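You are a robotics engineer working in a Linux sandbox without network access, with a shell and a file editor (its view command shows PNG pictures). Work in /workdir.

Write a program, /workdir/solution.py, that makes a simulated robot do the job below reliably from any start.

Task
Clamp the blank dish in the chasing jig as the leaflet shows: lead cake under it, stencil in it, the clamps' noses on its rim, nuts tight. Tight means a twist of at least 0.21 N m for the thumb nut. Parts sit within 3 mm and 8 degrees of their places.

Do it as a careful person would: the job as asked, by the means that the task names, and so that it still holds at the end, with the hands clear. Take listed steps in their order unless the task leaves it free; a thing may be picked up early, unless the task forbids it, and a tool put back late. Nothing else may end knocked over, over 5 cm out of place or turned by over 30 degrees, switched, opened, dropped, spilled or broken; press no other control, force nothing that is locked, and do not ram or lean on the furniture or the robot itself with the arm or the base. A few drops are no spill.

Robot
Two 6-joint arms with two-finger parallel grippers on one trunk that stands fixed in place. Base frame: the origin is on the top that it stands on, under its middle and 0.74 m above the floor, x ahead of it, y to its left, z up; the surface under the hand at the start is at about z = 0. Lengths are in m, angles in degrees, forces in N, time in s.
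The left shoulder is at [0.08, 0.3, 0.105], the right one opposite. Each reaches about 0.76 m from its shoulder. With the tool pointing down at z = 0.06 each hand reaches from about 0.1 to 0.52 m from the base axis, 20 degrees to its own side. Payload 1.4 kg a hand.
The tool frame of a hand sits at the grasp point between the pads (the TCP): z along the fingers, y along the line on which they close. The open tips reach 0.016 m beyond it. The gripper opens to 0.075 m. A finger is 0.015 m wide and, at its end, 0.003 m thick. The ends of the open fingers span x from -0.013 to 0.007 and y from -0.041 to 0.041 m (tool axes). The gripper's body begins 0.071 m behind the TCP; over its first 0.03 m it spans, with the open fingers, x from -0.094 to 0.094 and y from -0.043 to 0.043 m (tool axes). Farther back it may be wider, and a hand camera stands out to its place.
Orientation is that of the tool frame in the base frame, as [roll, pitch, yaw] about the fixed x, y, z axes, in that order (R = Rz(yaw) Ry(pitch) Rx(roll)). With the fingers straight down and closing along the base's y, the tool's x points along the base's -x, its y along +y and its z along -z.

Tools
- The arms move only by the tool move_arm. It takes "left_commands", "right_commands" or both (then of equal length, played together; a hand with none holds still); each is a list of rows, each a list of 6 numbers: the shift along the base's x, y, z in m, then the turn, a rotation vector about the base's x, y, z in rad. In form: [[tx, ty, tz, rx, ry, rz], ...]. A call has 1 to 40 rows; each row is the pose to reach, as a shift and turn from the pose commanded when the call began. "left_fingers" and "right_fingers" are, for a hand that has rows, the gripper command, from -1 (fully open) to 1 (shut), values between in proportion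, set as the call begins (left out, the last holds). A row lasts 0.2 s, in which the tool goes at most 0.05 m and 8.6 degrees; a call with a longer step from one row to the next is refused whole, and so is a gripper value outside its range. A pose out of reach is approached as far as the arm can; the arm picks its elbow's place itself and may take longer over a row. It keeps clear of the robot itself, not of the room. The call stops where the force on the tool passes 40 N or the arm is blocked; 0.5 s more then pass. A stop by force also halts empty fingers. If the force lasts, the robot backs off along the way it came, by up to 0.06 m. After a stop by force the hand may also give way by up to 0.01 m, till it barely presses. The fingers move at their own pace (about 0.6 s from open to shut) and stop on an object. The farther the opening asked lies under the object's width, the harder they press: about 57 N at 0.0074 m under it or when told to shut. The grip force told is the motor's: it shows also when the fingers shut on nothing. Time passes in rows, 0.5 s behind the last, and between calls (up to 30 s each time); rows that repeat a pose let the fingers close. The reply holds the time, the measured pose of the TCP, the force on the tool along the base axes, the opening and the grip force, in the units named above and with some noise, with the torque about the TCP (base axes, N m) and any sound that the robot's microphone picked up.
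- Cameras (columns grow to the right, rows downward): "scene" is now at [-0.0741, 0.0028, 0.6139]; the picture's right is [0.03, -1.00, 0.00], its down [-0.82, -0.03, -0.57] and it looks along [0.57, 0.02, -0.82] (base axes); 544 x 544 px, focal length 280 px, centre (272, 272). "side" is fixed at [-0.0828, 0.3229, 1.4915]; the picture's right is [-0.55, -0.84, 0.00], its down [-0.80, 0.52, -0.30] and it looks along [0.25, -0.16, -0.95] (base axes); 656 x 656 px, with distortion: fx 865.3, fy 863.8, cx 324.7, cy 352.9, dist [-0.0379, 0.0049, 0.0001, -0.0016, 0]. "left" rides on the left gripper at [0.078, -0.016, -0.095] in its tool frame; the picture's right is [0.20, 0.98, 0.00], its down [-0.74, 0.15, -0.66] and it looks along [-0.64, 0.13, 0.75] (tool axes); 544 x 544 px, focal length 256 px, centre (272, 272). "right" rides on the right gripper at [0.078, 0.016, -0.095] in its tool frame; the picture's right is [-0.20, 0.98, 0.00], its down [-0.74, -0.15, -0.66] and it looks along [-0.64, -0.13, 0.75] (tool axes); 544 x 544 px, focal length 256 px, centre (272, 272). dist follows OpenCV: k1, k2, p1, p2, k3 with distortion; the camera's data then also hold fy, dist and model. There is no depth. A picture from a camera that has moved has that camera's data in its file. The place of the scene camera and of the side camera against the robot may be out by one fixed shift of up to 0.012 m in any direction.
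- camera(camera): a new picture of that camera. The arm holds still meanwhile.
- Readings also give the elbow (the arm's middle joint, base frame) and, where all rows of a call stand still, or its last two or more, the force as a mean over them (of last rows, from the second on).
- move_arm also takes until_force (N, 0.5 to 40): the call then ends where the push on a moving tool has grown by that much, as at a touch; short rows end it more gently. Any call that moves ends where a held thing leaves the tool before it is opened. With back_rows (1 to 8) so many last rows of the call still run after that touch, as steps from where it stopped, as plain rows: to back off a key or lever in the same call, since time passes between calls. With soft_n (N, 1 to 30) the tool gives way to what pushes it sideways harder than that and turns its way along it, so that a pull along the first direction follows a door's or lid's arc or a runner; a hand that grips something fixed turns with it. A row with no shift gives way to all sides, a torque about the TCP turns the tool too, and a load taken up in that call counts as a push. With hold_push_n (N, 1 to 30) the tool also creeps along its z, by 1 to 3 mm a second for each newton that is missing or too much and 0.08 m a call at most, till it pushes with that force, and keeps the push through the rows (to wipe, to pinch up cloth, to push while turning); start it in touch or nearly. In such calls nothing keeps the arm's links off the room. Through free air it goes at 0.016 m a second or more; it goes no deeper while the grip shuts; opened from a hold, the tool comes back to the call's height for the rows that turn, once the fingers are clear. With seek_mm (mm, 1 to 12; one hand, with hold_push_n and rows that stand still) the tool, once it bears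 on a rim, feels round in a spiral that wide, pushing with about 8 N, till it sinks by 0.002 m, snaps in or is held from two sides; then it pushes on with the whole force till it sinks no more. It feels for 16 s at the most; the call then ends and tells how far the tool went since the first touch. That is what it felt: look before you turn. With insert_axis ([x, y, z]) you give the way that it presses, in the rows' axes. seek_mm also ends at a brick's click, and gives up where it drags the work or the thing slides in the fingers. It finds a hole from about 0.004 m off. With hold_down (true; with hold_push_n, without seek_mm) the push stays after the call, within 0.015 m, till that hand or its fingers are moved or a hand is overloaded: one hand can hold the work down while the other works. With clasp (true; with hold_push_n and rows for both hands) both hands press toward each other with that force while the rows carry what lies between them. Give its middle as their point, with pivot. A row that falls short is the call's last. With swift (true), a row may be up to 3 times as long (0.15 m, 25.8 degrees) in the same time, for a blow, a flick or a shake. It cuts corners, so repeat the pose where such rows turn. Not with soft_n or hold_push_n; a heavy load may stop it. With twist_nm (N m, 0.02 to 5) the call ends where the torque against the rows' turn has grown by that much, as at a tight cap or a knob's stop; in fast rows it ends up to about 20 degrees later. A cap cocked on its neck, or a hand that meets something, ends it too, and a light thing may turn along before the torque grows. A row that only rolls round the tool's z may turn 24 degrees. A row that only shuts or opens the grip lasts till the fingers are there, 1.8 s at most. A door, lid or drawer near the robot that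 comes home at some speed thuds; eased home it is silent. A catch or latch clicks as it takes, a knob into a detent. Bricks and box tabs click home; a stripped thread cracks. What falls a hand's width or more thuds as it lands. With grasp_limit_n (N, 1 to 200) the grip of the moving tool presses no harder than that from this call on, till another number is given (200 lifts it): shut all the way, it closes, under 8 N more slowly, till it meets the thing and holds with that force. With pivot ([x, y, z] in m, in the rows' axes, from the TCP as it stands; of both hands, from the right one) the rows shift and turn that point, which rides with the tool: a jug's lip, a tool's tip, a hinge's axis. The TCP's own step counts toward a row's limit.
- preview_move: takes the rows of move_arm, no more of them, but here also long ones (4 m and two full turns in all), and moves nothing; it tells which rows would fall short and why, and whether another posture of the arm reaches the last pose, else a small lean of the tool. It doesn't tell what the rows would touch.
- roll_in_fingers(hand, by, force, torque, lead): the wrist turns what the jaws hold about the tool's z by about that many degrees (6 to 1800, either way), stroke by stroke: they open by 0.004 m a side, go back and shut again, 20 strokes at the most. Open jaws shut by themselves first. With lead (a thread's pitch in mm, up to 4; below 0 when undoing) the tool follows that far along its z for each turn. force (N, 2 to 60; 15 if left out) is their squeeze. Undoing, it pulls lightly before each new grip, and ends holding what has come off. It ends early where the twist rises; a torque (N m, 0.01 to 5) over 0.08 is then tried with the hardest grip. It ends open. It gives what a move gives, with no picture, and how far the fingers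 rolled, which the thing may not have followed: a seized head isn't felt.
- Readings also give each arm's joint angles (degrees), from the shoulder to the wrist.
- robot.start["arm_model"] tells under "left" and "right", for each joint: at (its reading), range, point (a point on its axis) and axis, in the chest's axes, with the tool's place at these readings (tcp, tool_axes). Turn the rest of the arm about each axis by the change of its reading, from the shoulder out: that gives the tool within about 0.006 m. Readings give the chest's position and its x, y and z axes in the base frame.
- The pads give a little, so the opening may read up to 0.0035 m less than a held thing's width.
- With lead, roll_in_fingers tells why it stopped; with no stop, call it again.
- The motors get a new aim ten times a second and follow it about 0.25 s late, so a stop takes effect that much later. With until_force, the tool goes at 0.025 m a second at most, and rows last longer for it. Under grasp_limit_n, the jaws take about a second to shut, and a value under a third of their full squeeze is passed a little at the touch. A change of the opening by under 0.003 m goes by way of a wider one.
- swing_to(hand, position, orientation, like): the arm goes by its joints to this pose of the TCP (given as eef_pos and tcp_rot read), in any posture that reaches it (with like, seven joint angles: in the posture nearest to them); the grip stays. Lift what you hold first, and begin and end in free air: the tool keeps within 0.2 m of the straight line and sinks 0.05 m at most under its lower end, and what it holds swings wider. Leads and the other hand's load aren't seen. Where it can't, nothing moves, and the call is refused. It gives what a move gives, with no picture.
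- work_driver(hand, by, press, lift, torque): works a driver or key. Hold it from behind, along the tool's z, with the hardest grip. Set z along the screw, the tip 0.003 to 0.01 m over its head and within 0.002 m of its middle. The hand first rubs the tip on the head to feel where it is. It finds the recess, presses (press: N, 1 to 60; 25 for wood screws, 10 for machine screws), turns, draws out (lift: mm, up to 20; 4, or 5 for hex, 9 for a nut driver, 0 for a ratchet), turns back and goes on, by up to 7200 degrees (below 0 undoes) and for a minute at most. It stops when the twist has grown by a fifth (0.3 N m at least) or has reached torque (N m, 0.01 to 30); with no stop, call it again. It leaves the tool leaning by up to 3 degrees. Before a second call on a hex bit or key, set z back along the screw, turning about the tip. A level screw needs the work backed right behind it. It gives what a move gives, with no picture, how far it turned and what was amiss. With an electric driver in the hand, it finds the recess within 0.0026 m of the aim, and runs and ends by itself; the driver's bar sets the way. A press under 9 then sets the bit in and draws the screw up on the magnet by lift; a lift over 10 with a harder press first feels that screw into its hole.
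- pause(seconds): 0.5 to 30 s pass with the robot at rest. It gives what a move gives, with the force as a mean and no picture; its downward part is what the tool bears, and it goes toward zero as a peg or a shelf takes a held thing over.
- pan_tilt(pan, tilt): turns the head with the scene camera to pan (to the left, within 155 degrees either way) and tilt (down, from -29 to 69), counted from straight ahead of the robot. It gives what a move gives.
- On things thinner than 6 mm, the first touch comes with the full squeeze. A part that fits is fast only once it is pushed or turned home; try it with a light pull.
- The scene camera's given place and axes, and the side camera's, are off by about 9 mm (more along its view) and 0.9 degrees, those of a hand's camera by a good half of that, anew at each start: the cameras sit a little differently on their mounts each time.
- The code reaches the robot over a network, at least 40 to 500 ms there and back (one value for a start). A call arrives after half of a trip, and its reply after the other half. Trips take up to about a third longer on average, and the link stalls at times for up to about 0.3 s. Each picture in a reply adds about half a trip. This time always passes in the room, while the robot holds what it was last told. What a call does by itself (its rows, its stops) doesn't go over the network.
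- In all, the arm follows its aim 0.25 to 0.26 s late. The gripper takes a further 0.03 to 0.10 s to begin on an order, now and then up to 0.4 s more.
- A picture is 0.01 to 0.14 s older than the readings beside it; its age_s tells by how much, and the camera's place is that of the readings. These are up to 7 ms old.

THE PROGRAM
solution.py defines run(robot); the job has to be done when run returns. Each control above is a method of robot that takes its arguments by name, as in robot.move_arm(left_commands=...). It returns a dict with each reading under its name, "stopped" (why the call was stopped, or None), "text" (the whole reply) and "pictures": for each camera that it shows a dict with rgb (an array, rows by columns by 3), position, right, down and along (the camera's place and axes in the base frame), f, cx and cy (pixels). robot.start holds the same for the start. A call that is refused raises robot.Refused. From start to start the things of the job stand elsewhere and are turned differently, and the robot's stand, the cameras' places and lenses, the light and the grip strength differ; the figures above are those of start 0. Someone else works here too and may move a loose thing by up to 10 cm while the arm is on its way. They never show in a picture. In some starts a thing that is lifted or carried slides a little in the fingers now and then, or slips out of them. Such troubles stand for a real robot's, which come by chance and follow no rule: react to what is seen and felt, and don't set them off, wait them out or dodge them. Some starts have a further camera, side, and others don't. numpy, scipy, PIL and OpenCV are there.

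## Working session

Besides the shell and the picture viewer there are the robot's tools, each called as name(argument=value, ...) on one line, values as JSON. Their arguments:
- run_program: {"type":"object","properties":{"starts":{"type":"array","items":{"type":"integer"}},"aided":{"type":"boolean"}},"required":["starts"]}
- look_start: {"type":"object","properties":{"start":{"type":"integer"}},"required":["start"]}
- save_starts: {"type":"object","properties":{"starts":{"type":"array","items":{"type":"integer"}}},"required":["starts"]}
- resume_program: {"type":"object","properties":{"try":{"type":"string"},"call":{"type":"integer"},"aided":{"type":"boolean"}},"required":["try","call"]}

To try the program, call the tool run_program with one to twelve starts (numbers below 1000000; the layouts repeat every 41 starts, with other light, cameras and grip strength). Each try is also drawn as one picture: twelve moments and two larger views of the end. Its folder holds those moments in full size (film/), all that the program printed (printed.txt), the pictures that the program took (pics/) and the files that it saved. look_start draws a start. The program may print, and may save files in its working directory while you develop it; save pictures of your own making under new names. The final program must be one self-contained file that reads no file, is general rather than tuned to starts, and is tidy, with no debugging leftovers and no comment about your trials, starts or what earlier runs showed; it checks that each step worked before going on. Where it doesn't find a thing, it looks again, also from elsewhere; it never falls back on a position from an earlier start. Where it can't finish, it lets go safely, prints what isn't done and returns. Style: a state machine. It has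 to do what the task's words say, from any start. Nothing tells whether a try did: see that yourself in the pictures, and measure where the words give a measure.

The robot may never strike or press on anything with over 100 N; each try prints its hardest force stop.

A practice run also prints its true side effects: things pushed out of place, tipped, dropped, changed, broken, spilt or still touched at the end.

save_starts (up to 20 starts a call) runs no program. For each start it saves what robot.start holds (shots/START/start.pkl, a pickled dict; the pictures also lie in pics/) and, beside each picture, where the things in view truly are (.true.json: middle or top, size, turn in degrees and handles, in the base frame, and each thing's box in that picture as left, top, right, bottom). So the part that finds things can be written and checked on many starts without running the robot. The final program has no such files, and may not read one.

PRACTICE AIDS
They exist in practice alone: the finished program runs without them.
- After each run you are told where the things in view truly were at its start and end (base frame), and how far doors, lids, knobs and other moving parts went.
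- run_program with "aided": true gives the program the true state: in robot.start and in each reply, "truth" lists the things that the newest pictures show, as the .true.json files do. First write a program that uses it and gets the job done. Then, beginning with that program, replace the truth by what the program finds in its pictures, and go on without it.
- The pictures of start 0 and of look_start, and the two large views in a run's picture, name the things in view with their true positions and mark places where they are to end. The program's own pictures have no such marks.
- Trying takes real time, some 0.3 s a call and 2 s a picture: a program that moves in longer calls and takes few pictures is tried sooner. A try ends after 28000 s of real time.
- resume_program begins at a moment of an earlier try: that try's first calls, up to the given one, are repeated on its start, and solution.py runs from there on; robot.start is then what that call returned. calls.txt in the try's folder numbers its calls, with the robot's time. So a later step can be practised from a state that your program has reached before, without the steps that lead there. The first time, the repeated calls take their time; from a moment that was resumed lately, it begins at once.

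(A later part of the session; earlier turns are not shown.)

run_program(starts=[0,4,21,24], aided=true)

```text
start 0: the program ran to its end; ended at 280 s after 90 calls; force stops 0; side effects: none; picture: runs/023_start0/film.png
truly, at the start (base frame, m): lead cake middle [0.123, 0.148, 0.007], turned -20.0 degrees; blank dish middle [0.301, 0.239, 0.016], turned -6.0 degrees; scale stencil middle [0.441, 0.428, 0.018], turned 103.0 degrees; strap clamp middle [0.436, -0.465, 0.006], turned 40.0 degrees; strap clamp middle [0.478, -0.076, 0.006], turned -109.0 degrees; strap clamp middle [0.383, -0.237, 0.006], turned 84.0 degrees; thumb nut middle [0.226, -0.182, 0.008], turned -37.0 degrees; thumb nut middle [0.153, -0.165, 0.008], turned -178.0 degrees; thumb nut middle [0.367, -0.3, 0.008], turned 92.0 degrees; jig leaflet middle [0.642, -0.009, 0.133], turned -89.0 degrees
truly, at the end (base frame, m): lead cake middle [0.123, 0.148, 0.007], turned -20.0 degrees; blank dish middle [0.301, 0.239, 0.016], turned -6.0 degrees; scale stencil middle [0.441, 0.428, 0.018], turned 103.0 degrees; strap clamp middle [0.436, -0.465, 0.006], turned 40.0 degrees; strap clamp middle [0.478, -0.076, 0.006], turned -109.0 degrees; strap clamp middle [0.383, -0.237, 0.006], turned 84.0 degrees; thumb nut middle [0.45, -0.32, 0.008], turned 142.0 degrees; thumb nut middle [0.507, -0.408, 0.013], turned -105.0 degrees; thumb nut middle [0.367, -0.3, 0.008], turned 92.0 degrees
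no grip for clamp
truth [('thumb nut', [0.472, -0.325, 0.013], 90)] known True tipped True [0.67, 1.0]
truth [('thumb nut', [0.45, -0.32, 0.008], 180)] known True tipped False [0.75, 0.0]
no grip for clamp
choose: the nut is not where it was
no grip for clamp
truth [('thumb nut', [0.507, -0.408, 0.013], 90)] known True tipped True [0.82, 0.0]
no plan
Not done: a cake is not in its place; a dish is not in its place; a stencil is not in its place; a clamp is not in its place; a clamp is not in its place; a clamp is not in its place; a nut is not in its place; a nut is not in its place; a nut is not in its place.

start 4: the program ran to its end; ended at 237 s after 78 calls; force stops 0; side effects: none; picture: runs/023_start4/film.png
truly, at the start (base frame, m): lead cake middle [0.177, 0.463, 0.007], turned 116.0 degrees; blank dish middle [0.344, 0.363, 0.016], turned -162.0 degrees; scale stencil middle [0.487, 0.588, 0.018], turned -128.0 degrees; strap clamp middle [0.289, -0.193, 0.006], turned 37.0 degrees; strap clamp middle [0.301, -0.293, 0.006], turned -129.0 degrees; strap clamp middle [0.234, -0.315, 0.006], turned -81.0 degrees; thumb nut middle [0.278, -0.095, 0.008], turned 73.0 degrees; thumb nut middle [0.336, -0.084, 0.008], turned -121.0 degrees; thumb nut middle [0.438, -0.119, 0.008], turned -89.0 degrees; jig leaflet middle [0.591, 0.211, 0.133], turned -99.0 degrees
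truly, at the end (base frame, m): lead cake middle [0.177, 0.463, 0.007], turned 116.0 degrees; blank dish middle [0.344, 0.363, 0.016], turned -162.0 degrees; scale stencil middle [0.487, 0.588, 0.018], turned -128.0 degrees; strap clamp middle [0.414, -0.193, 0.006], turned 73.0 degrees; strap clamp middle [0.301, -0.293, 0.006], turned -129.0 degrees; strap clamp middle [0.234, -0.315, 0.006], turned -81.0 degrees; thumb nut middle [0.224, -0.108, 0.008], turned 66.0 degrees; thumb nut middle [0.336, -0.084, 0.008], turned -121.0 degrees; thumb nut middle [0.583, -0.286, 0.013], turned -74.0 degrees
choose: the right arm stopped: stopped in row 13 (right hand): the held thing left the tool; the commanded pose is now the measured one
The clamp has slipped out.
choose: the nut is not where it was
no grip for clamp
no grip for clamp
truth [('thumb nut', [0.583, -0.286, 0.013], 90)] known True tipped True [0.49, 1.0]
no plan
Not done: a cake is not in its place; a dish is not in its place; a stencil is not in its place; a clamp is not in its place; a clamp is not in its place; a clamp is not in its place; a nut is not in its place; a nut is not in its place; a nut is not in its place.

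start 21: the program ran to its end; ended at 458 s after 149 calls; force stops 0; side effects: none; picture: runs/023_start21/film.png
truly, at the start (base frame, m): lead cake middle [0.355, 0.509, 0.007], turned -73.0 degrees; blank dish middle [0.207, 0.34, 0.016], turned -15.0 degrees; scale stencil middle [0.586, 0.497, 0.018], turned 13.0 degrees; strap clamp middle [0.131, -0.182, 0.006], turned -141.0 degrees; strap clamp middle [0.364, -0.259, 0.006], turned -15.0 degrees; strap clamp middle [0.542, -0.177, 0.006], turned 102.0 degrees; thumb nut middle [0.199, 0.047, 0.008], turned 31.0 degrees; thumb nut middle [0.372, -0.076, 0.008], turned 168.0 degrees; thumb nut middle [0.363, -0.199, 0.008], turned 93.0 degrees; jig leaflet middle [0.606, 0.106, 0.133], turned -98.0 degrees
truly, at the end (base frame, m): lead cake middle [0.355, 0.509, 0.007], turned -73.0 degrees; blank dish middle [0.207, 0.34, 0.016], turned -15.0 degrees; scale stencil middle [0.586, 0.497, 0.018], turned 13.0 degrees; strap clamp middle [0.131, -0.182, 0.006], turned -141.0 degrees; strap clamp middle [0.543, -0.268, 0.01], turned 91.0 degrees; strap clamp middle [0.542, -0.177, 0.006], turned 102.0 degrees; thumb nut middle [0.409, -0.344, 0.008], turned 112.0 degrees; thumb nut middle [0.372, -0.076, 0.008], turned 168.0 degrees; thumb nut middle [0.363, -0.199, 0.008], turned 93.0 degrees
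choose: the right arm does not reach [ 0.36 -0.27  0.06]
truth [('thumb nut', [0.223, -0.159, 0.013], 90)] known True tipped True [0.84, 0.48]
truth [('thumb nut', [0.217, -0.139, 0.008], 180)] known True tipped False [0.94, 0.42]
truth [('strap clamp', [0.543, -0.268, 0.01], 90)] known True tipped True [0.41, 0.82]
no plan
truth [('thumb nut', [0.433, -0.272, 0.013], 90)] known True tipped True [0.47, 0.99]
truth [('thumb nut', [0.413, -0.277, 0.008], 0)] known True tipped False [0.7, 0.38]
no grip for clamp
truth [('thumb nut', [0.434, -0.344, 0.013], 90)] known True tipped True [0.37, 0.99]
truth [('thumb nut', [0.409, -0.344, 0.008], 180)] known True tipped False [0.81, 0.43]
Not done: a cake is not in its place; a dish is not in its place; a stencil is not in its place; a clamp is not in its place; a clamp is not in its place; a clamp is not in its place; a nut is not in its place; a nut is not in its place; a nut is not in its place.

start 24: the program ran to its end; ended at 345 s after 111 calls; force stops 0; side effects: none; picture: runs/023_start24/film.png
truly, at the start (base frame, m): lead cake middle [0.262, 0.462, 0.007], turned -4.0 degrees; blank dish middle [0.398, 0.227, 0.016], turned -160.0 degrees; scale stencil middle [0.471, 0.413, 0.018], turned 93.0 degrees; strap clamp middle [0.169, 0.013, 0.006], turned -90.0 degrees; strap clamp middle [0.212, -0.073, 0.006], turned 29.0 degrees; strap clamp middle [0.329, -0.206, 0.006], turned -69.0 degrees; thumb nut middle [0.225, -0.416, 0.008], turned 53.0 degrees; thumb nut middle [0.371, -0.314, 0.008], turned 113.0 degrees; thumb nut middle [0.396, -0.245, 0.008], turned 78.0 degrees; jig leaflet middle [0.635, -0.1, 0.133], turned -82.0 degrees
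truly, at the end (base frame, m): lead cake middle [0.262, 0.462, 0.007], turned -4.0 degrees; blank dish middle [0.398, 0.227, 0.016], turned -160.0 degrees; scale stencil middle [0.471, 0.413, 0.018], turned 93.0 degrees; strap clamp middle [0.169, 0.013, 0.006], turned -90.0 degrees; strap clamp middle [0.416, -0.371, 0.006], turned 90.0 degrees; strap clamp middle [0.329, -0.206, 0.006], turned -69.0 degrees; thumb nut middle [0.197, 0.241, 0.008], turned -142.0 degrees; thumb nut middle [0.371, -0.314, 0.008], turned 113.0 degrees; thumb nut middle [0.396, -0.245, 0.008], turned 78.0 degrees
truth [('strap clamp', [0.443, -0.371, 0.01], 90)] known True tipped True [0.47, 0.75]
truth [('strap clamp', [0.416, -0.371, 0.006], 180)] known True tipped False [0.84, 0.0]
truth [('thumb nut', [0.187, 0.224, 0.013], 90)] known True tipped True [0.37, 0.99]
truth [('thumb nut', [0.197, 0.241, 0.008], 0)] known True tipped False [0.72, 0.53]
no grip for clamp
choose: the nut is not where it was
no grip for clamp
choose: the nut is not where it was
Not done: a cake is not in its place; a dish is not in its place; a stencil is not in its place; a clamp is not in its place; a clamp is not in its place; a clamp is not in its place; a nut is not in its place; a nut is not in its place; a nut is not in its place.
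```

```bash
cd /workdir && ls && cat mk.sh && cat exp/head.py && wc -l src/*.py && ls runs | tail -20
```

```text
__pycache__
exp
mk.sh
old
pics
runs
shots
solution.py
src
start0
tools
v
#!/bin/bash
cd /workdir; cat src/[a-z]_*.py exp/head.py "$@" > solution.py; python3 -m py_compile solution.py


import pickle
VERBOSE = 0
SHORT = False
MOST_SECONDS = 1500 if SHORT else 2700
VIEWS, TORQUES, STATES = [], [], []
UNITS = np.r_[[1e3] * 3, [1 / DEG] * 3]
NAMES = {'lead cake': 'cake', 'blank dish': 'dish', 'scale stencil': 'stencil', 'strap clamp': 'clamp', 'thumb nut': 'nut'}
np.set_printoptions(precision=2, suppress=True, linewidth=200)
LOG = []
def show(T): return '%s %s' % (np.round(T[:3, 3] * 1e3, 1), np.round(Rotation.from_matrix(T[:3, :3]).as_euler('xyz', degrees=True), 1))
def note(job, *what):
    LOG.append('%d t%.0f ' % (len(job.link.log) - 1, job.link.readings['t']) + ' '.join(map(str, what)))
    if len(what) == 1 and isinstance(what[0], str):
        w = job.world
        STATES.append(dict(n=len(job.link.log) - 1, state=what[0], jig=w.jig, leaflet=w.leaflet, step=job.step, parts=[dict(p.__dict__, failures=len(p.failures)) for p in w.parts], hold=job.hold, arm=job.arm and job.arm.name, parking={a.name: q for a, q in w.parking.items()}, arms={a.name: {k: copy.copy(v) for k, v in a.__dict__.items() if k != 'link'} for a in job.arms}, scene_error=job.scene_error))
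def off_truth(job, kind, pose):
    t = [t for t in job.link.log[-1][2].get('truth', []) if NAMES.get(t['name']) == kind]
    if not t: return ''
    c = apply(pose, (-0.45 * MM * (kind == 'clamp'), 0, HEIGHTS[kind] / 2))
    t = min(t, key=lambda t: np.linalg.norm(t['centre'] - c))
    return 'off %s yaw %.0f tilt %s' % (np.round((c - t['centre']) * 1e3, 1), wrap(yaw_of(pose) - (t['yaw'] + 180) * DEG) / DEG * (kind == 'clamp'), t['tilt'])
_print = print
def print(*a):
    LOG.append('>> ' + ' '.join(map(str, a))); _print(*a)
def dump(job):
    open('notes.txt', 'w').write('\n'.join(LOG) + '\n')
    pickle.dump(dict(log=job.link.log, views=VIEWS, states=STATES), open('log.pkl', 'wb'))
def truth_of(job, kind, pose):
    t = [t for t in job.link.log[-1][2].get('truth', []) if NAMES.get(t['name']) == kind]
    if not t: return ''
    t = min(t, key=lambda t: np.linalg.norm(t['centre'] - pose[:3, 3]))
    return 'true %s tilt %s' % (np.round(apply(inv(job.world.jig), np.array(t['centre'])) * 1e3, 1), t['tilt'])
def inventory(job):
    return ' '.join('%s(%.0f,%.0f q%.2f)' % (p.kind[:2], *p.pose[:2, 3] / MM, p.quality) for p in sorted(job.world.parts, key=lambda p: p.kind) if p.seat is None)
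   116 src/a_geometry.py
   193 src/b_shapes.py
   179 src/c_vision.py
   331 src/d_arm.py
    41 src/e_calib.py
   139 src/f_space.py
   117 src/g_find.py
   230 src/h_plan.py
   114 src/i_world.py
   571 src/j_job.py
  2031 total
021_start0
021_start15
021_start20
021_start9
022_start13
022_start14
022_start16
022_start17
022_start18
022_start20
022_start21
022_start22
022_start23
022_start24
022_start25
022_start26
023_start0
023_start21
023_start24
023_start4
```

```bash
cd /workdir && cat src/j_job.py
```

```text
# ---------------------------------------------------------------- the job

WEIGHTS = {'cake': 3.8, 'dish': 2.9, 'stencil': 0.7, 'clamp': 0.7, 'nut': 0.7}
# How far above its seat a part has to be in line with it, and how far from its seat it may end.
ENTRIES = {'cake': 4 * MM, 'dish': -1 * MM, 'stencil': -1 * MM, 'clamp': 30 * MM, 'nut': 10 * MM}
LEEWAYS = {'cake': 2.3 * MM, 'dish': 2.1 * MM, 'stencil': 2.1 * MM, 'clamp': 3.0 * MM, 'nut': 3.0 * MM}
# Where to feel for a stud that was missed: along the line of sight, and across it.
FEELS = np.array([(0, 0), (0, 0), (0, 0), (-1.3, 0), (1.3, 0), (0, 1.3), (0, -1.3)]) * MM
NUT_TIGHT_HEIGHT, NUT_GRIP_HEIGHT = 68.5 * MM, 75 * MM
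TIGHT_TWIST, DRAG_FORCE = 0.45, 7.0
MOST_TROUBLES, MOST_SECONDS = 45, 5400


class Job:
    """The state machine. Each state is a method that returns the next one."""

    def __init__(self, robot):
        self.link = Link(robot)
        self.arms = [Arm(self.link, name) for name in SIDES]
        self.world = World(self.arms)
        self.gaze, self.scene_error = np.array(robot.start['head pan, tilt']) * DEG, np.eye(4)
        self.arm = self.part = self.hold = self.target = self.step = self.looks = self.first_sight = None
        self.plan, self.hold_quality = NO_PLAN, None
        self.calibrated, self.troubles = False, 0

    def run(self):
        state = self.find_fixtures
        while state:
            try:
                note(self, state.__name__)  #DEV
                state = state()
            except (Trouble, np.linalg.LinAlgError) as trouble:
                print(f'{state.__name__}: {trouble}')
                self.troubles += 1
                state = self.finish if self.troubles > MOST_TROUBLES + 5 else self.recover
        self.report()

    @property
    def exhausted(self):
        return self.troubles > MOST_TROUBLES or self.link.readings['t'] > MOST_SECONDS

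    # ------------------------------------------------------------ states

    def find_fixtures(self):
        """Finds the jig and the leaflet with the head's camera, moving the arms aside if they hide them."""
        world = self.world
        for postures, pan in (((), 0), (((0, TUCKED), (120, TUCKED), (120, AT_EASE)), 0), ((), 25), ((), -25),
                              (((120, TUCKED), (50, TUCKED)), 0)):
            for (swing, posture), arm in itertools.product(postures, self.arms):
                world.parking[arm] = np.r_[swing * SIDES[arm.name] * DEG, posture]
                self.park(arm)
            view = self.link.scene(self.gaze[0] + pan * DEG, self.gaze[1])
            world.jig = world.leaflet = None
            view = view.without([outline_of(block) for block in world.fixtures() + world.limbs()])
            jig = find_jig(view)
            leaflet = find_leaflet(view, level(jig.pose)) if jig.quality > 0.55 else NO_FIT
            note(self, 'fixtures', show(jig.pose), jig.quality, show(leaflet.pose), leaflet.quality, jig.count, leaflet.count)  #DEV
            if leaflet.quality > 0.85 and leaflet.count > 55:
                world.jig, world.leaflet = (flat(*fit.pose[:2, 3], yaw_of(fit.pose)) for fit in (jig, leaflet))
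                self.first_sight = view.pose, level(jig.pose)
                return self.calibrate
        raise Trouble('the jig or the leaflet is not to be seen')

    def calibrate(self):
        """Looks at the jig from several postures of each arm to learn where the hands truly are."""
        world = self.world
        calibration = Calibration(self.arms, world.jig)
        self.stand_aside(AT_EASE, 120)
        for arm in sorted(self.arms, key=lambda a: np.linalg.norm(base_of(a.name) - world.jig[:3, 3])):
            options = viewpoints(self.space(arm), world.jig[:3, 3] + 20 * MM * UP, 0.22, 0.40)
            used, good = [], 0
            while good < 4 and len(used) < 8 and len(options):
                if used:
                    scores = np.linalg.norm((options[:, None] - used) * [2, 1.5, 1, 1.3, 1.5, 0.6], axis=2).min(1)
                else:
                    scores = -posture_cost(options)
                distances = np.linalg.norm(arm.pose_at(options)[:, :3, 3] - world.jig[:3, 3], axis=1)
                used.append(options[np.argmax(scores - 3 * distances)])
                self.travel(arm, used[-1])
                view = arm.look()
                fit = view.hunt(JIG, calibration.jig, 30 if good else 56,
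                                np.repeat((8 * MM, 2 * DEG) if good else (15 * MM, 4 * DEG), 3), 0.7)
                note(self, 'view', view.index, np.round(used[-1] / DEG), show(fit.pose), round(fit.quality, 2), fit.count)  #DEV
                if fit.quality > 0.52 and fit.count > 120:
                    calibration.add(arm, view, fit)
                    good += 1
            note(self, arm.name, arm.errors[:6] / DEG, arm.errors[6:] / MM, show(inv(MOUNTS[arm.name]) @ arm.mount), arm.mount_quality)  #DEV
            if good < 2:
                raise Trouble(f'the {arm.name} camera does not find the jig')
        note(self, 'jig', show(calibration.jig), [show(inv(calibration.jig) @ a.pose_at(q) @ a.mount @ s) for a, q, s, w in calibration.sightings])  #DEV
        world.jig, world.leaflet = calibration.jig, calibration.jig @ inv(world.jig) @ world.leaflet
        eye, seen = self.first_sight
        self.scene_error, self.calibrated = inv(eye) @ world.jig @ inv(seen) @ eye, True
        return self.survey

    def survey(self):
        """Finds the parts with the head's camera, with the arms in two postures so that they hide nothing."""
        world = self.world
        world.parts = [part for part in world.parts if part.seat is not None or resting(part.pose)[2, 3] > 0]
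        for posture, swing in ((TUCKED, 75), (AT_EASE, 120)):
            self.stand_aside(posture, swing)
            for pan in (-40, 40):
                world.take_in(self.scene(pan * DEG, 60 * DEG))
        note(self, inventory(self))  #DEV
        return self.choose

    def choose(self):
        """Takes the leaflet's next open step and the part that suits it best."""
        world = self.world
        self.step = next((index for index in range(len(SEATS)) if not world.seated(index)), None)
        if self.exhausted:
            return self.finish
        if self.step is None:
            self.part = min(world.parts, key=lambda part: part.tightenings if part.kind == 'nut' and part.seat else 9)
            return self.tighten if self.part.tightenings < 2 else self.finish
        parts = world.loose(SEATS[self.step].kind)
        misplaced = [part for part in parts if apart(part.pose, world.jig @ self.goal()) < 30 * MM]
        self.plan = NO_PLAN
        for part in misplaced or sorted(parts, key=lambda part: len(part.failures) - 3 * min(part.quality, 0.8)):
            self.part, self.plan = part, self.plan_for(part)
            if self.plan.arm:
                return self.approach
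        return self.search

    def search(self):
        """Takes one more look around for the part that is wanted."""
        self.looks = self.looks or self.ways_to_look()
        look = next(self.looks, None)
        if look is None:
            print(f'No {SEATS[self.step].kind} was found that can be picked up.')
            return self.finish
        look()
        note(self, inventory(self))  #DEV
        return self.choose

    def approach(self):
        """Hovers over the part and plans anew from what the hand's camera shows there."""
        world, part = self.world, self.part
        for _ in range(4):
            plan = self.plan
            arm = self.arm = plan.arm
            note(self, 'plan', part.kind, arm.name, show(plan.tool), round(plan.cost, 1), plan.grip.width, plan.spot is not None and show(plan.spot))  #DEV
            self.travel(arm, arm.need(backed(plan.tool, HOVER)), FULL_OPENING)
            if not world.relocate(arm.look(), arm, part, 35 * MM):
                note(self, 'not located')  #DEV
                return self.choose
            note(self, 'locate', show(part.pose), off_truth(self, part.kind, part.pose), part.tipped, [round(f.quality, 2) for f in world.last])  #DEV
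            self.plan = self.plan_for(part)
            if self.plan.arm is None:
                return self.choose
            change = untwist(inv(plan.tool) @ self.plan.tool)
            if self.plan.arm is arm and np.linalg.norm(change[:3]) < 15 * MM and np.linalg.norm(change[3:]) < 20 * DEG:
                return self.grasp if self.plan.grip.width else self.topple if part.tipped else self.drag
        raise Trouble(f'no grip of the {part.kind} holds up to a close look')

    def drag(self):
        """Presses the shut fingertips on a part that is out of their grip's reach, and draws it nearer."""
        arm, part, tool = self.arm, self.part, self.plan.tool
        shift = (self.plan.spot - resting(part.pose))[:3, 3]
        arm.glide(backed(tool, 10 * MM), opening=0.0)
        arm.settle(raised(tool, 6 * MM), PAD, 2 * MM, 3 * MM, 4)
        arm.glide(tool, 4 * MM, free=False)
        try:
            for pull, way in ((0, 0 * shift), (0.5, shift)):
                arm.load = (DRAG_FORCE * (UP - pull * unit(shift)), TIP * UP)
                arm.glide(shifted(raised(tool, -4 * MM), way), 6 * MM, free=False)
                note(self, 'pressed', np.round((arm.pose - shifted(tool, way))[:3, 3] / MM, 1), show(inv(tool) @ arm.pose), self.link.readings[arm.name + '_contact_force'])  #DEV
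        finally:
            arm.load = None
        arm.glide(raised(arm.pose, 15 * MM), 6 * MM, free=False)
        return self.withdraw

    def topple(self):
        """Pushes over a part that has fallen on its side."""
        arm, tool = self.arm, self.plan.tool
        arm.glide(backed(tool, 30 * MM), opening=0.0)
        arm.settle(backed(tool, 22 * MM), PAD, 1.5 * MM, rounds=6)
        arm.glide(tool, 6 * MM, free=False)
        way = unit((self.plan.spot - resting(self.part.pose))[:3, 3])
        note(self, 'topple', np.round((arm.pose - tool)[:3, 3] / MM, 1), way)  #DEV
        arm.glide(shifted(tool, topple_stroke(way)), 3 * MM, free=False)
        return self.withdraw

    def withdraw(self):
        """Lifts the hand after a drag or a push, and looks how far the part has gone."""
        arm, part = self.arm, self.part
        shift = (self.plan.spot - resting(part.pose))[:3, 3]
        arm.glide(backed(shifted(self.plan.tool, shift), HOVER))
        arm.set_fingers(FULL_OPENING)
        part.pose = shifted(part.pose, shift / 2)
        part.failures.append(self.plan)
        self.world.relocate(arm.look(), arm, part, np.linalg.norm(shift) / 2 + 20 * MM)
        return self.choose

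    def grasp(self):
        arm, part, grip = self.arm, self.part, self.plan.grip
        turn = inv(resting(part.pose)) @ self.plan.tool
        near = HEIGHTS[part.kind] + 7 * MM - apply(grip.tool, (0, 0, TIP))[2]
        arm.glide(backed(part.pose @ turn, near), opening=grip.opening)
        if not self.world.locate(arm.look(), part, 8 * MM) or part.tipped:
            raise Trouble(f'the {part.kind} is not where it was')
        note(self, 'locate', show(part.pose), off_truth(self, part.kind, part.pose))  #DEV
        part.origin, tool = part.pose, part.pose @ turn
        arm.settle(backed(tool, near), PAD, 1.2 * MM)
        arm.glide(tool, 6 * MM, free=False)
        arm.settle(tool, PAD, 2 * MM, 1.8 * MM, 3, free=False)
        offset = untwist(inv(arm.pose) @ tool)
        arm.set_fingers(0)
        note(self, 'shut', np.round(offset * UNITS, 1), arm.width)  #DEV
        if abs(arm.width - grip.width) > 3.5 * MM:
            raise Trouble(f'the fingers did not close on the {part.kind}')
        self.hold, self.hold_quality = twist(offset * [1, 0, 1, 0, 1, 0]) @ inv(grip.tool), None
        arm.load = (-WEIGHTS[part.kind] * UP, apply(self.hold, (0, 0, 8 * MM)))
        arm.glide(backed(tool, HOVER), 10 * MM, free=False)
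        self.measure_hold(arm.look())
        return self.carry

    def carry(self):
        """Takes the part over its seat, or over a free spot if it has to be gripped anew."""
        world, arm, part, grip = self.world, self.arm, self.part, self.plan.grip
        poses = alike(part.kind, world.jig @ self.goal() if self.plan.spot is None else self.plan.spot)
        costs = holding_costs(arm, [grip], poses, world.blocks(part, arm))[0] \
            + holding_costs(arm, [grip._replace(tool=inv(self.hold))], poses)[0]
        slide = untwist(inv(frame(PAD)) @ self.hold @ grip.tool @ frame(PAD))
        askew = np.linalg.norm(slide[:3]) > 9 * MM or np.linalg.norm(slide[3:]) > 15 * DEG
        self.target = poses[costs.argmin()]
        if not np.isfinite(costs.min()) or (askew and self.plan.spot is None):
            note(self, 'cannot go on', costs.min(), slide * UNITS)  #DEV
            self.target = nearest_spot(world, arm, part, grip)
            self.plan = self.plan._replace(spot=self.target)
            part.failures.append(self.plan)
        self.travel(arm, arm.need(backed(self.target @ inv(self.hold), HOVER)))
        return self.insert if self.plan.spot is None else self.put_down

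    def put_down(self):
        arm, part = self.arm, self.part
        self.measure_hold(arm.look())
        part.relays += 1
        tool = self.target @ inv(self.hold)
        arm.glide(backed(tool, 8 * MM), 10 * MM)
        arm.glide(raised(tool, -3 * MM), 4 * MM, free=False)
        self.release(tool)
        self.world.relocate(arm.look(), arm, part, 15 * MM)
        return self.choose

    def insert(self):
        """Lines the part up with its seat as one picture shows both, and lowers it."""
        arm, part, kind, jig = self.arm, self.part, self.part.kind, self.world.jig
        seat, entry = inv(jig) @ self.target, ENTRIES[kind]
        for attempt in range(6):
            view = arm.look()
            jig = self.measure_jig(view, jig)
            self.measure_hold(view, jig)
            sight = unit((part.pose - view.pose)[:3, 3] * [1, 1, 0])
            tool = shifted(jig @ seat @ inv(self.hold), FEELS[part.misses % len(FEELS)] @ [sight, np.cross(UP, sight)])
            poised = arm.pose_at(arm.dipped(arm.need(raised(tool, entry)), min(-5 * MM, entry - 7 * MM)))
            miss = apply(poised, self.hold[:3, 3]) - part.pose[:3, 3]
            note(self, 'miss', np.round(miss / MM, 1))  #DEV
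            within = (0.8 if kind == 'nut' or attempt < 3 else 1.3) * MM
            if attempt == 5 or (np.linalg.norm(miss[:2]) < within and abs(miss[2]) < 4 * MM):
                break
            if miss[2] < -10 * MM:
                arm.glide(raised(poised, 3 * MM), 8 * MM)
            arm.settle(poised, self.hold[:3, 3], 0.5 * MM if attempt else 1.5 * MM)
        if np.linalg.norm(miss[:2]) > 3 * MM:
            raise Trouble(f'the {kind} does not come to stand over its seat')

        def height():
            return (inv(jig @ seat) @ arm.pose @ self.hold)[2, 3]

        arm.follow([arm.dipped(arm.joints, height() - max(entry - 8 * MM, -3 * MM))], False, stride=3 * MM)
< truncated lines 272-284 >
...glide(raised(tool, -4 * MM), 4 * MM, free=False)
            note(self, 'down', show(inv(jig @ seat) @ arm.pose @ self.hold))  #DEV
            for turn in (3, 6):
                if height() > 2 * MM:
                    arm.follow([arm.need(jig @ seat @ flat(0, 0, side * turn * DEG, -5 * MM) @ inv(self.hold))
                                for side in (1, -1, 0)], False, turn=2 * DEG)
        note(self, 'home', show(inv(jig @ seat) @ arm.pose @ self.hold))  #DEV
        self.release(tool)
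        part.pose = self.target
        return self.inspect

    def inspect(self):
        """Checks that the part sits in its place, if need be from a second side."""
        world, arm, part, seat = self.world, self.arm, self.part, self.goal()
        leeway = LEEWAYS[part.kind] + min(len(part.failures), 3) * 0.2 * MM
        place = apply(world.jig, seat[:3, 3])
        for attempt in range(2):
            if attempt or steepness(arm.pose @ arm.mount, place) < 0.6:
                self.face(arm, place, 0.15, 0.22)
            view = arm.look()
            offset, quality = self.measure_seat(view, part, seat, (2.5 * MM, 0.7 * MM, 0.8 * DEG, 4 * DEG))
            askew = part.kind == 'clamp' and abs(yaw_of(offset)) > 6 * DEG
            centred = all(apart(seat @ offset, middle) < leeway for middle in self.places())
            if quality > 0.5 and centred and abs(offset[2, 3]) < 3 * MM and not askew:
                part.pose, part.seat, self.looks = world.jig @ seat @ flat(*offset[:2, 3]), self.step, None
                return self.choose
        offset, quality = self.measure_seat(view, part, seat, (8 * MM, 4 * MM, 4 * DEG, 12 * DEG))
        part.pose = level(world.jig @ seat @ offset)
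        if quality < SURE:
            world.forget(part)
            self.looks = self.ways_to_look(part.pose[:3, 3])
        raise Trouble(f'the {part.kind} does not sit in its place')

    def tighten(self):
        """Screws a nut down stroke by stroke until it resists."""
        world, nut = self.world, self.part
        stud = STUDS[nut.seat % 3]
        arm, grip, turns = plan_stroke(world, nut, apply(world.jig @ stud, NUT_GRIP_HEIGHT * UP))
        self.arm, self.plan = arm, Plan(0, arm, grip, None, None)
        note(self, arm.name, len(turns), show(grip.tool))  #DEV

        def tools(jig, headings, height=0.0):
            return frame(apply(jig @ stud, (NUT_GRIP_HEIGHT + height) * UP), rz(headings)) @ grip.tool

        self.travel(arm, arm.need(tools(world.jig, turns[0], 28 * MM)), FULL_OPENING)
        jig = self.measure_jig(arm.look(), world.jig)
        arm.set_fingers(grip.opening)
        arm.settle(tools(jig, turns[0], 22 * MM), PAD, 1.5 * MM)
        arm.glide(tools(jig, turns[0]), 6 * MM)
        for _ in range(int(10 * 2 * np.pi / (turns[0] - turns[-1]))):
            arm.settle(tools(jig, turns[0]), PAD, 1.5 * MM, rounds=4)
            arm.set_fingers(0)
            if abs(arm.width - grip.width) > 3.5 * MM:
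                raise Trouble('the fingers did not close on the nut')
            tight = self.turn_nut(arm, nut, [arm.need(tool) for tool in tools(jig, turns, -1.5 * MM)])
            arm.follow([arm.joints], False, rest=1)
            arm.set_fingers(grip.opening)
            if tight or SHORT:  #DEV
                break  #DEV
            if tight:
                break
            arm.follow([arm.need(tool) for tool in tools(jig, turns[::-1])], False)
        else:
            raise Trouble('the nut turns without getting tight')
        arm.glide(raised(arm.pose, 25 * MM), free=False)
        arm.set_fingers(FULL_OPENING)
        seat = raised(stud, NUT_TIGHT_HEIGHT)
        nut.pose = world.jig @ seat
        offset, quality = self.measure_seat(arm.look(), nut, seat, (1 * MM, 4 * MM, 1 * DEG, 0))
        if SHORT: nut.tightenings = 2; return self.choose  #DEV
        if quality > 0.5 and offset[2, 3] > 3.5 * MM:
            raise Trouble('the nut resists before it is down')
        nut.tightenings += 1
        return self.choose

    def recover(self):
        """Gets the hand clear after a trouble and finds where to go on."""
        arm, part = self.arm, self.part
        slipped = self.hold is not None and arm.width < self.plan.grip.width - 3.5 * MM
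        if slipped:
            print(f'The {part.kind} has slipped out.')
            self.looks = self.ways_to_look(arm.pose[:3, 3] * [1, 1, 0])
            part.pose, self.hold, arm.load = part.origin, None, None
        if part is not None:
            part.failures.append(self.plan)
            self.world.upset |= {part.kind} & TIPPED.keys()
        if arm is not None:
            if self.hold is None and self.plan.arm is arm:
                arm.follow([arm.joints], False, opening=max(self.plan.grip.opening, arm.width), rest=4)
            self.rise(arm)
        if self.hold is not None:
            if len(part.failures) % 3 == 0 or self.exhausted:
                self.plan = self.plan._replace(spot=nearest_spot(self.world, arm, part, self.plan.grip))
            return self.carry
        if self.exhausted:
            return self.finish
        return self.retrieve if slipped else self.choose if self.calibrated else self.find_fixtures

    def retrieve(self):
        """Looks for a part that has slipped out, first where it was picked up."""
        self.face(self.arm, self.part.pose[:3, 3], 0.15, 0.22)
        self.world.relocate(self.arm.look(), self.arm, self.part, 45 * MM)
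        note(self, 'retrieved', self.part in self.world.parts, self.part.tipped, show(self.part.pose), [round(f.quality, 2) for f in self.world.last])  #DEV
        return self.choose

    def finish(self):
        """Sets down what a hand may still hold, and parks the arms."""
        arm = self.arm
        if self.hold is not None:
            with contextlib.suppress(Trouble):
                arm.glide(raised(arm.pose, -(arm.pose @ self.hold)[2, 3]), 5 * MM, free=False, until_force=15)
            with contextlib.suppress(Trouble):
                self.release(arm.pose)
        for arm in self.arms:
            with contextlib.suppress(Trouble):
                self.park(arm)

    def report(self):
        parts = [self.world.seated(index) for index in range(len(SEATS))]
        missing = [f'a {seat.kind} is not in its place' for seat, part in zip(SEATS, parts) if part is None]
        missing += ['a nut is not tight' for part in parts if part and part.kind == 'nut' and not part.tightenings]
        print('Not done: ' + '; '.join(missing) + '.' if missing else 'The dish is clamped in the jig.')

    # ------------------------------------------------------------ moving

    def space(self, arm, opening=FULL_OPENING):
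        if self.hold is None or arm is not self.arm:
            return Space(arm, self.world.blocks(mover=arm), opening)
        points = SHAPES[self.part.kind].rows[:, :3]
        points = apply(self.hold, points[::len(points) // 70 + 1])
        return Space(arm, self.world.blocks(self.part, arm), arm.width, np.c_[points, np.zeros(len(points))])

    def travel(self, arm, q, opening=None):
        for other in self.arms:
            if other is not arm:
                self.park(other)
        arm.recover_aim()
        arm.follow(self.space(arm).route(q), opening=opening, stride=35 * MM if self.hold is None else 22 * MM)

    def stand_aside(self, posture, swing):
        """Parks both arms as near to that posture and swing as the room allows."""
        for arm in self.arms:
            self.park(arm)
        for arm in self.arms:
            options = np.array([np.r_[(swing + extra) * SIDES[arm.name] * DEG, joints]
                                for joints in (posture, TUCKED) for extra in (0, 15, -15, -30, -50, -70)])
            self.world.parking[arm] = options[np.argmax(np.minimum(self.space(arm).room(options), 30 * MM))]
            self.park(arm)

    def park(self, arm):
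        if np.abs(arm.joints - self.world.parking[arm]).max() > 4 * DEG:
            arm.recover_aim()
            arm.follow(self.space(arm).route(self.world.parking[arm]))

    def face(self, arm, place, near, far):
        """Turns the hand's camera on a place."""
        options = viewpoints(self.space(arm), place, near, far)
        costs = posture_cost(options) + np.abs(options - arm.joints).sum(1) \
            - 8 * steepness(arm.pose_at(options) @ arm.mount, place)
        if len(options):
            self.travel(arm, options[costs.argmin()], FULL_OPENING)

    def rise(self, arm):
        """Lifts the hand straight off what it is near to."""
        for height in (45 * MM, 25 * MM, 10 * MM):
            if arm.pose[2, 3] < 0.13 and usable(arm.joints_for(backed(arm.pose, height)), DEG):
                with contextlib.suppress(Trouble):
                    arm.glide(backed(arm.pose, height), 8 * MM, free=False)
                break

    def release(self, tool):
        arm = self.arm
        self.part.pose = level(arm.pose @ self.hold)
        if self.plan.spot is not None:
            self.part.pose[2, 3] = 0.0
        arm.load = None
        arm.follow([arm.joints], False, rest=1)
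        self.hold = None
        arm.set_fingers(self.plan.grip.opening)
        arm.glide(backed(tool, 25 * MM), 8 * MM, free=False)
        arm.glide(backed(tool, HOVER), opening=FULL_OPENING)

    def turn_nut(self, arm, nut, path):
        """Turns along the path, in steps that shorten as the nut nears its seat; tells whether it got tight."""
        twist_now, path = 0.0, path[1:]
        while path and twist_now < TIGHT_TWIST:
            near = nut.turned > 1700 * DEG
            count = 1 if twist_now > 0.15 else 2 if nut.tightenings else 3 if near else len(path)
            steps, path = path[:count], path[count:]
            arm.follow(steps, False)
            nut.turned += len(steps) * STROKE_STEP
            reading = self.link.readings[arm.name + '_torque'][2]
            if not near:
                nut.idle.append(reading)
            twist_now = reading - np.clip(np.median(nut.idle), 0.05, 0.3)
            TORQUES.append((round(nut.turned / DEG), reading, round(arm.width / MM, 1)))  #DEV
        note(self, 'stroke', *TORQUES); TORQUES.clear()  #DEV
        return twist_now >= TIGHT_TWIST

    # ------------------------------------------------------------ looking and planning

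    def places(self):
        """Where in the jig the open step's part belongs; dish and stencil also in the middle of what they lie on."""
        kind, seat = SEATS[self.step]
        if kind in ('dish', 'stencil'):
            return [seat, shifted(seat, (inv(self.world.jig) @ self.world.seated(self.step - 1).pose)[:3, 3] * [1, 1, 0])]
        return [seat]

    def goal(self):
        return np.mean(self.places(), axis=0)

    def plan_for(self, part):
        if part.tipped:
            return plan_topple(self.world, part) if len(part.failures) < 12 else NO_PLAN
        plan = plan_move(self.world, part, self.world.jig @ self.goal())
        if plan.cost > 35 and len(part.failures) < 8:
            plan = min(plan, plan_drag(self.world, part), key=lambda option: option.cost)
        return plan

    def ways_to_look(self, lost_at=None):
        def with_hand(place):
            arm = self.arm = min(self.arms, key=lambda a: np.linalg.norm(base_of(a.name) - place))
            self.face(arm, place, 0.22, 0.34)
            self.world.take_in(arm.look(), arm)

        side = -1 if SEATS[self.step].kind in ('clamp', 'nut') else 1
        for _ in range(2):
            if lost_at is not None:
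                yield partial(with_hand, lost_at)
            yield self.survey
            for y, x in itertools.product((0.2, 0.42, 0.0, -0.2, -0.42), (-0.22, -0.02, 0.18)):
                yield partial(with_hand, apply(self.world.jig, (x, side * y, 0)))

    def scene(self, pan, tilt):
        """A picture of the head's camera, with its pose put right by where it shows the jig."""
        world, view = self.world, self.link.scene(pan, tilt)
        told, view.pose = view.pose, view.pose @ self.scene_error
        fit = world.screened(view.without([outline_of(block) for block in MAST + world.limbs()]), None).search(
            JIG, [world.jig], 12, np.repeat((8 * MM, 0.4 * DEG), 3))
        note(self, 'scene', view.index, show(inv(world.jig) @ fit.pose), round(fit.quality, 2), fit.count, round(fit.share, 2))  #DEV
        if fit.quality > 0.5 and fit.share > 0.6:
            view.pose = world.jig @ inv(fit.pose) @ view.pose
            self.scene_error = inv(told) @ view.pose
        return view

    def measure_hold(self, view, jig=None):
        """Finds how the part lies between the fingers; once known, it changes only on good evidence."""
        kind, pad = self.part.kind, frame(PAD)
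        if abs(self.arm.width - self.plan.grip.width) > 3.5 * MM:
            raise Trouble(f'the {kind} is not held as it was')
        view = self.world.screened(view, self.part, jig)
        loose = 2.5 * DEG if kind == 'dish' else 0.7 * DEG
        shape, prior = SHAPES[kind].moved(inv(pad) @ self.hold), view.tool @ pad
        spread = np.array([3 * MM, 0.8 * MM, 3 * MM, loose, 4 * DEG, loose])
        fit = NO_FIT if self.hold_quality is None else view.fit(shape, prior, spread / 4, (2, 2, 2))
        for span, scale, least in ((12, 1.0, 0.85 * (self.hold_quality or 1)), (30, 2.5, SURE)):
            if fit.quality < least:
                found = view.hunt(shape, prior, span, scale * spread, 0.65)
                fit = found if found.quality > fit.quality + 0.1 * scale else fit
        change = inv(prior) @ fit.pose
        note(self, 'hold', view.index, show(change), round(fit.quality, 2), fit.count, off_truth(self, kind, fit.pose @ inv(pad) @ self.hold))  #DEV
        if fit.quality > SURE:
            self.hold, self.hold_quality = pad @ change @ inv(pad) @ self.hold, fit.quality
        self.part.pose = view.tool @ self.hold

    def measure_jig(self, view, jig):
        fit = self.world.screened(view, None).hunt(JIG, jig, 8, np.repeat((3 * MM, 0.6 * DEG), 3), 0.55)
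        note(self, 'jig', view.index, show(inv(self.world.jig) @ fit.pose), round(fit.quality, 2), fit.count)  #DEV
        return fit.pose if fit.quality > 0.35 else jig

    def measure_seat(self, view, part, seat, spread):
        """How a part stands to its seat, and how sure that is; spread is sideways, in height, in tilt and in turn."""
        jig = self.measure_jig(view, self.world.jig)
        fit = self.world.screened(view, part, jig).hunt(
            SHAPES[part.kind], jig @ seat, view.span(jig @ seat, 2 * max(spread[:2])),
            np.array(spread_of(part.kind, *spread)), 0.6)
        note(self, 'seated', show(inv(jig @ seat) @ fit.pose), round(fit.quality, 2), fit.count, truth_of(self, part.kind, part.pose))  #DEV
        return inv(jig @ seat) @ fit.pose, fit.quality


def run(robot):
    job = Job(robot)
    try:  #DEV
        job.run()  #DEV
    finally:  #DEV
        dump(job)  #DEV
    return  #DEV
    job.run()
```

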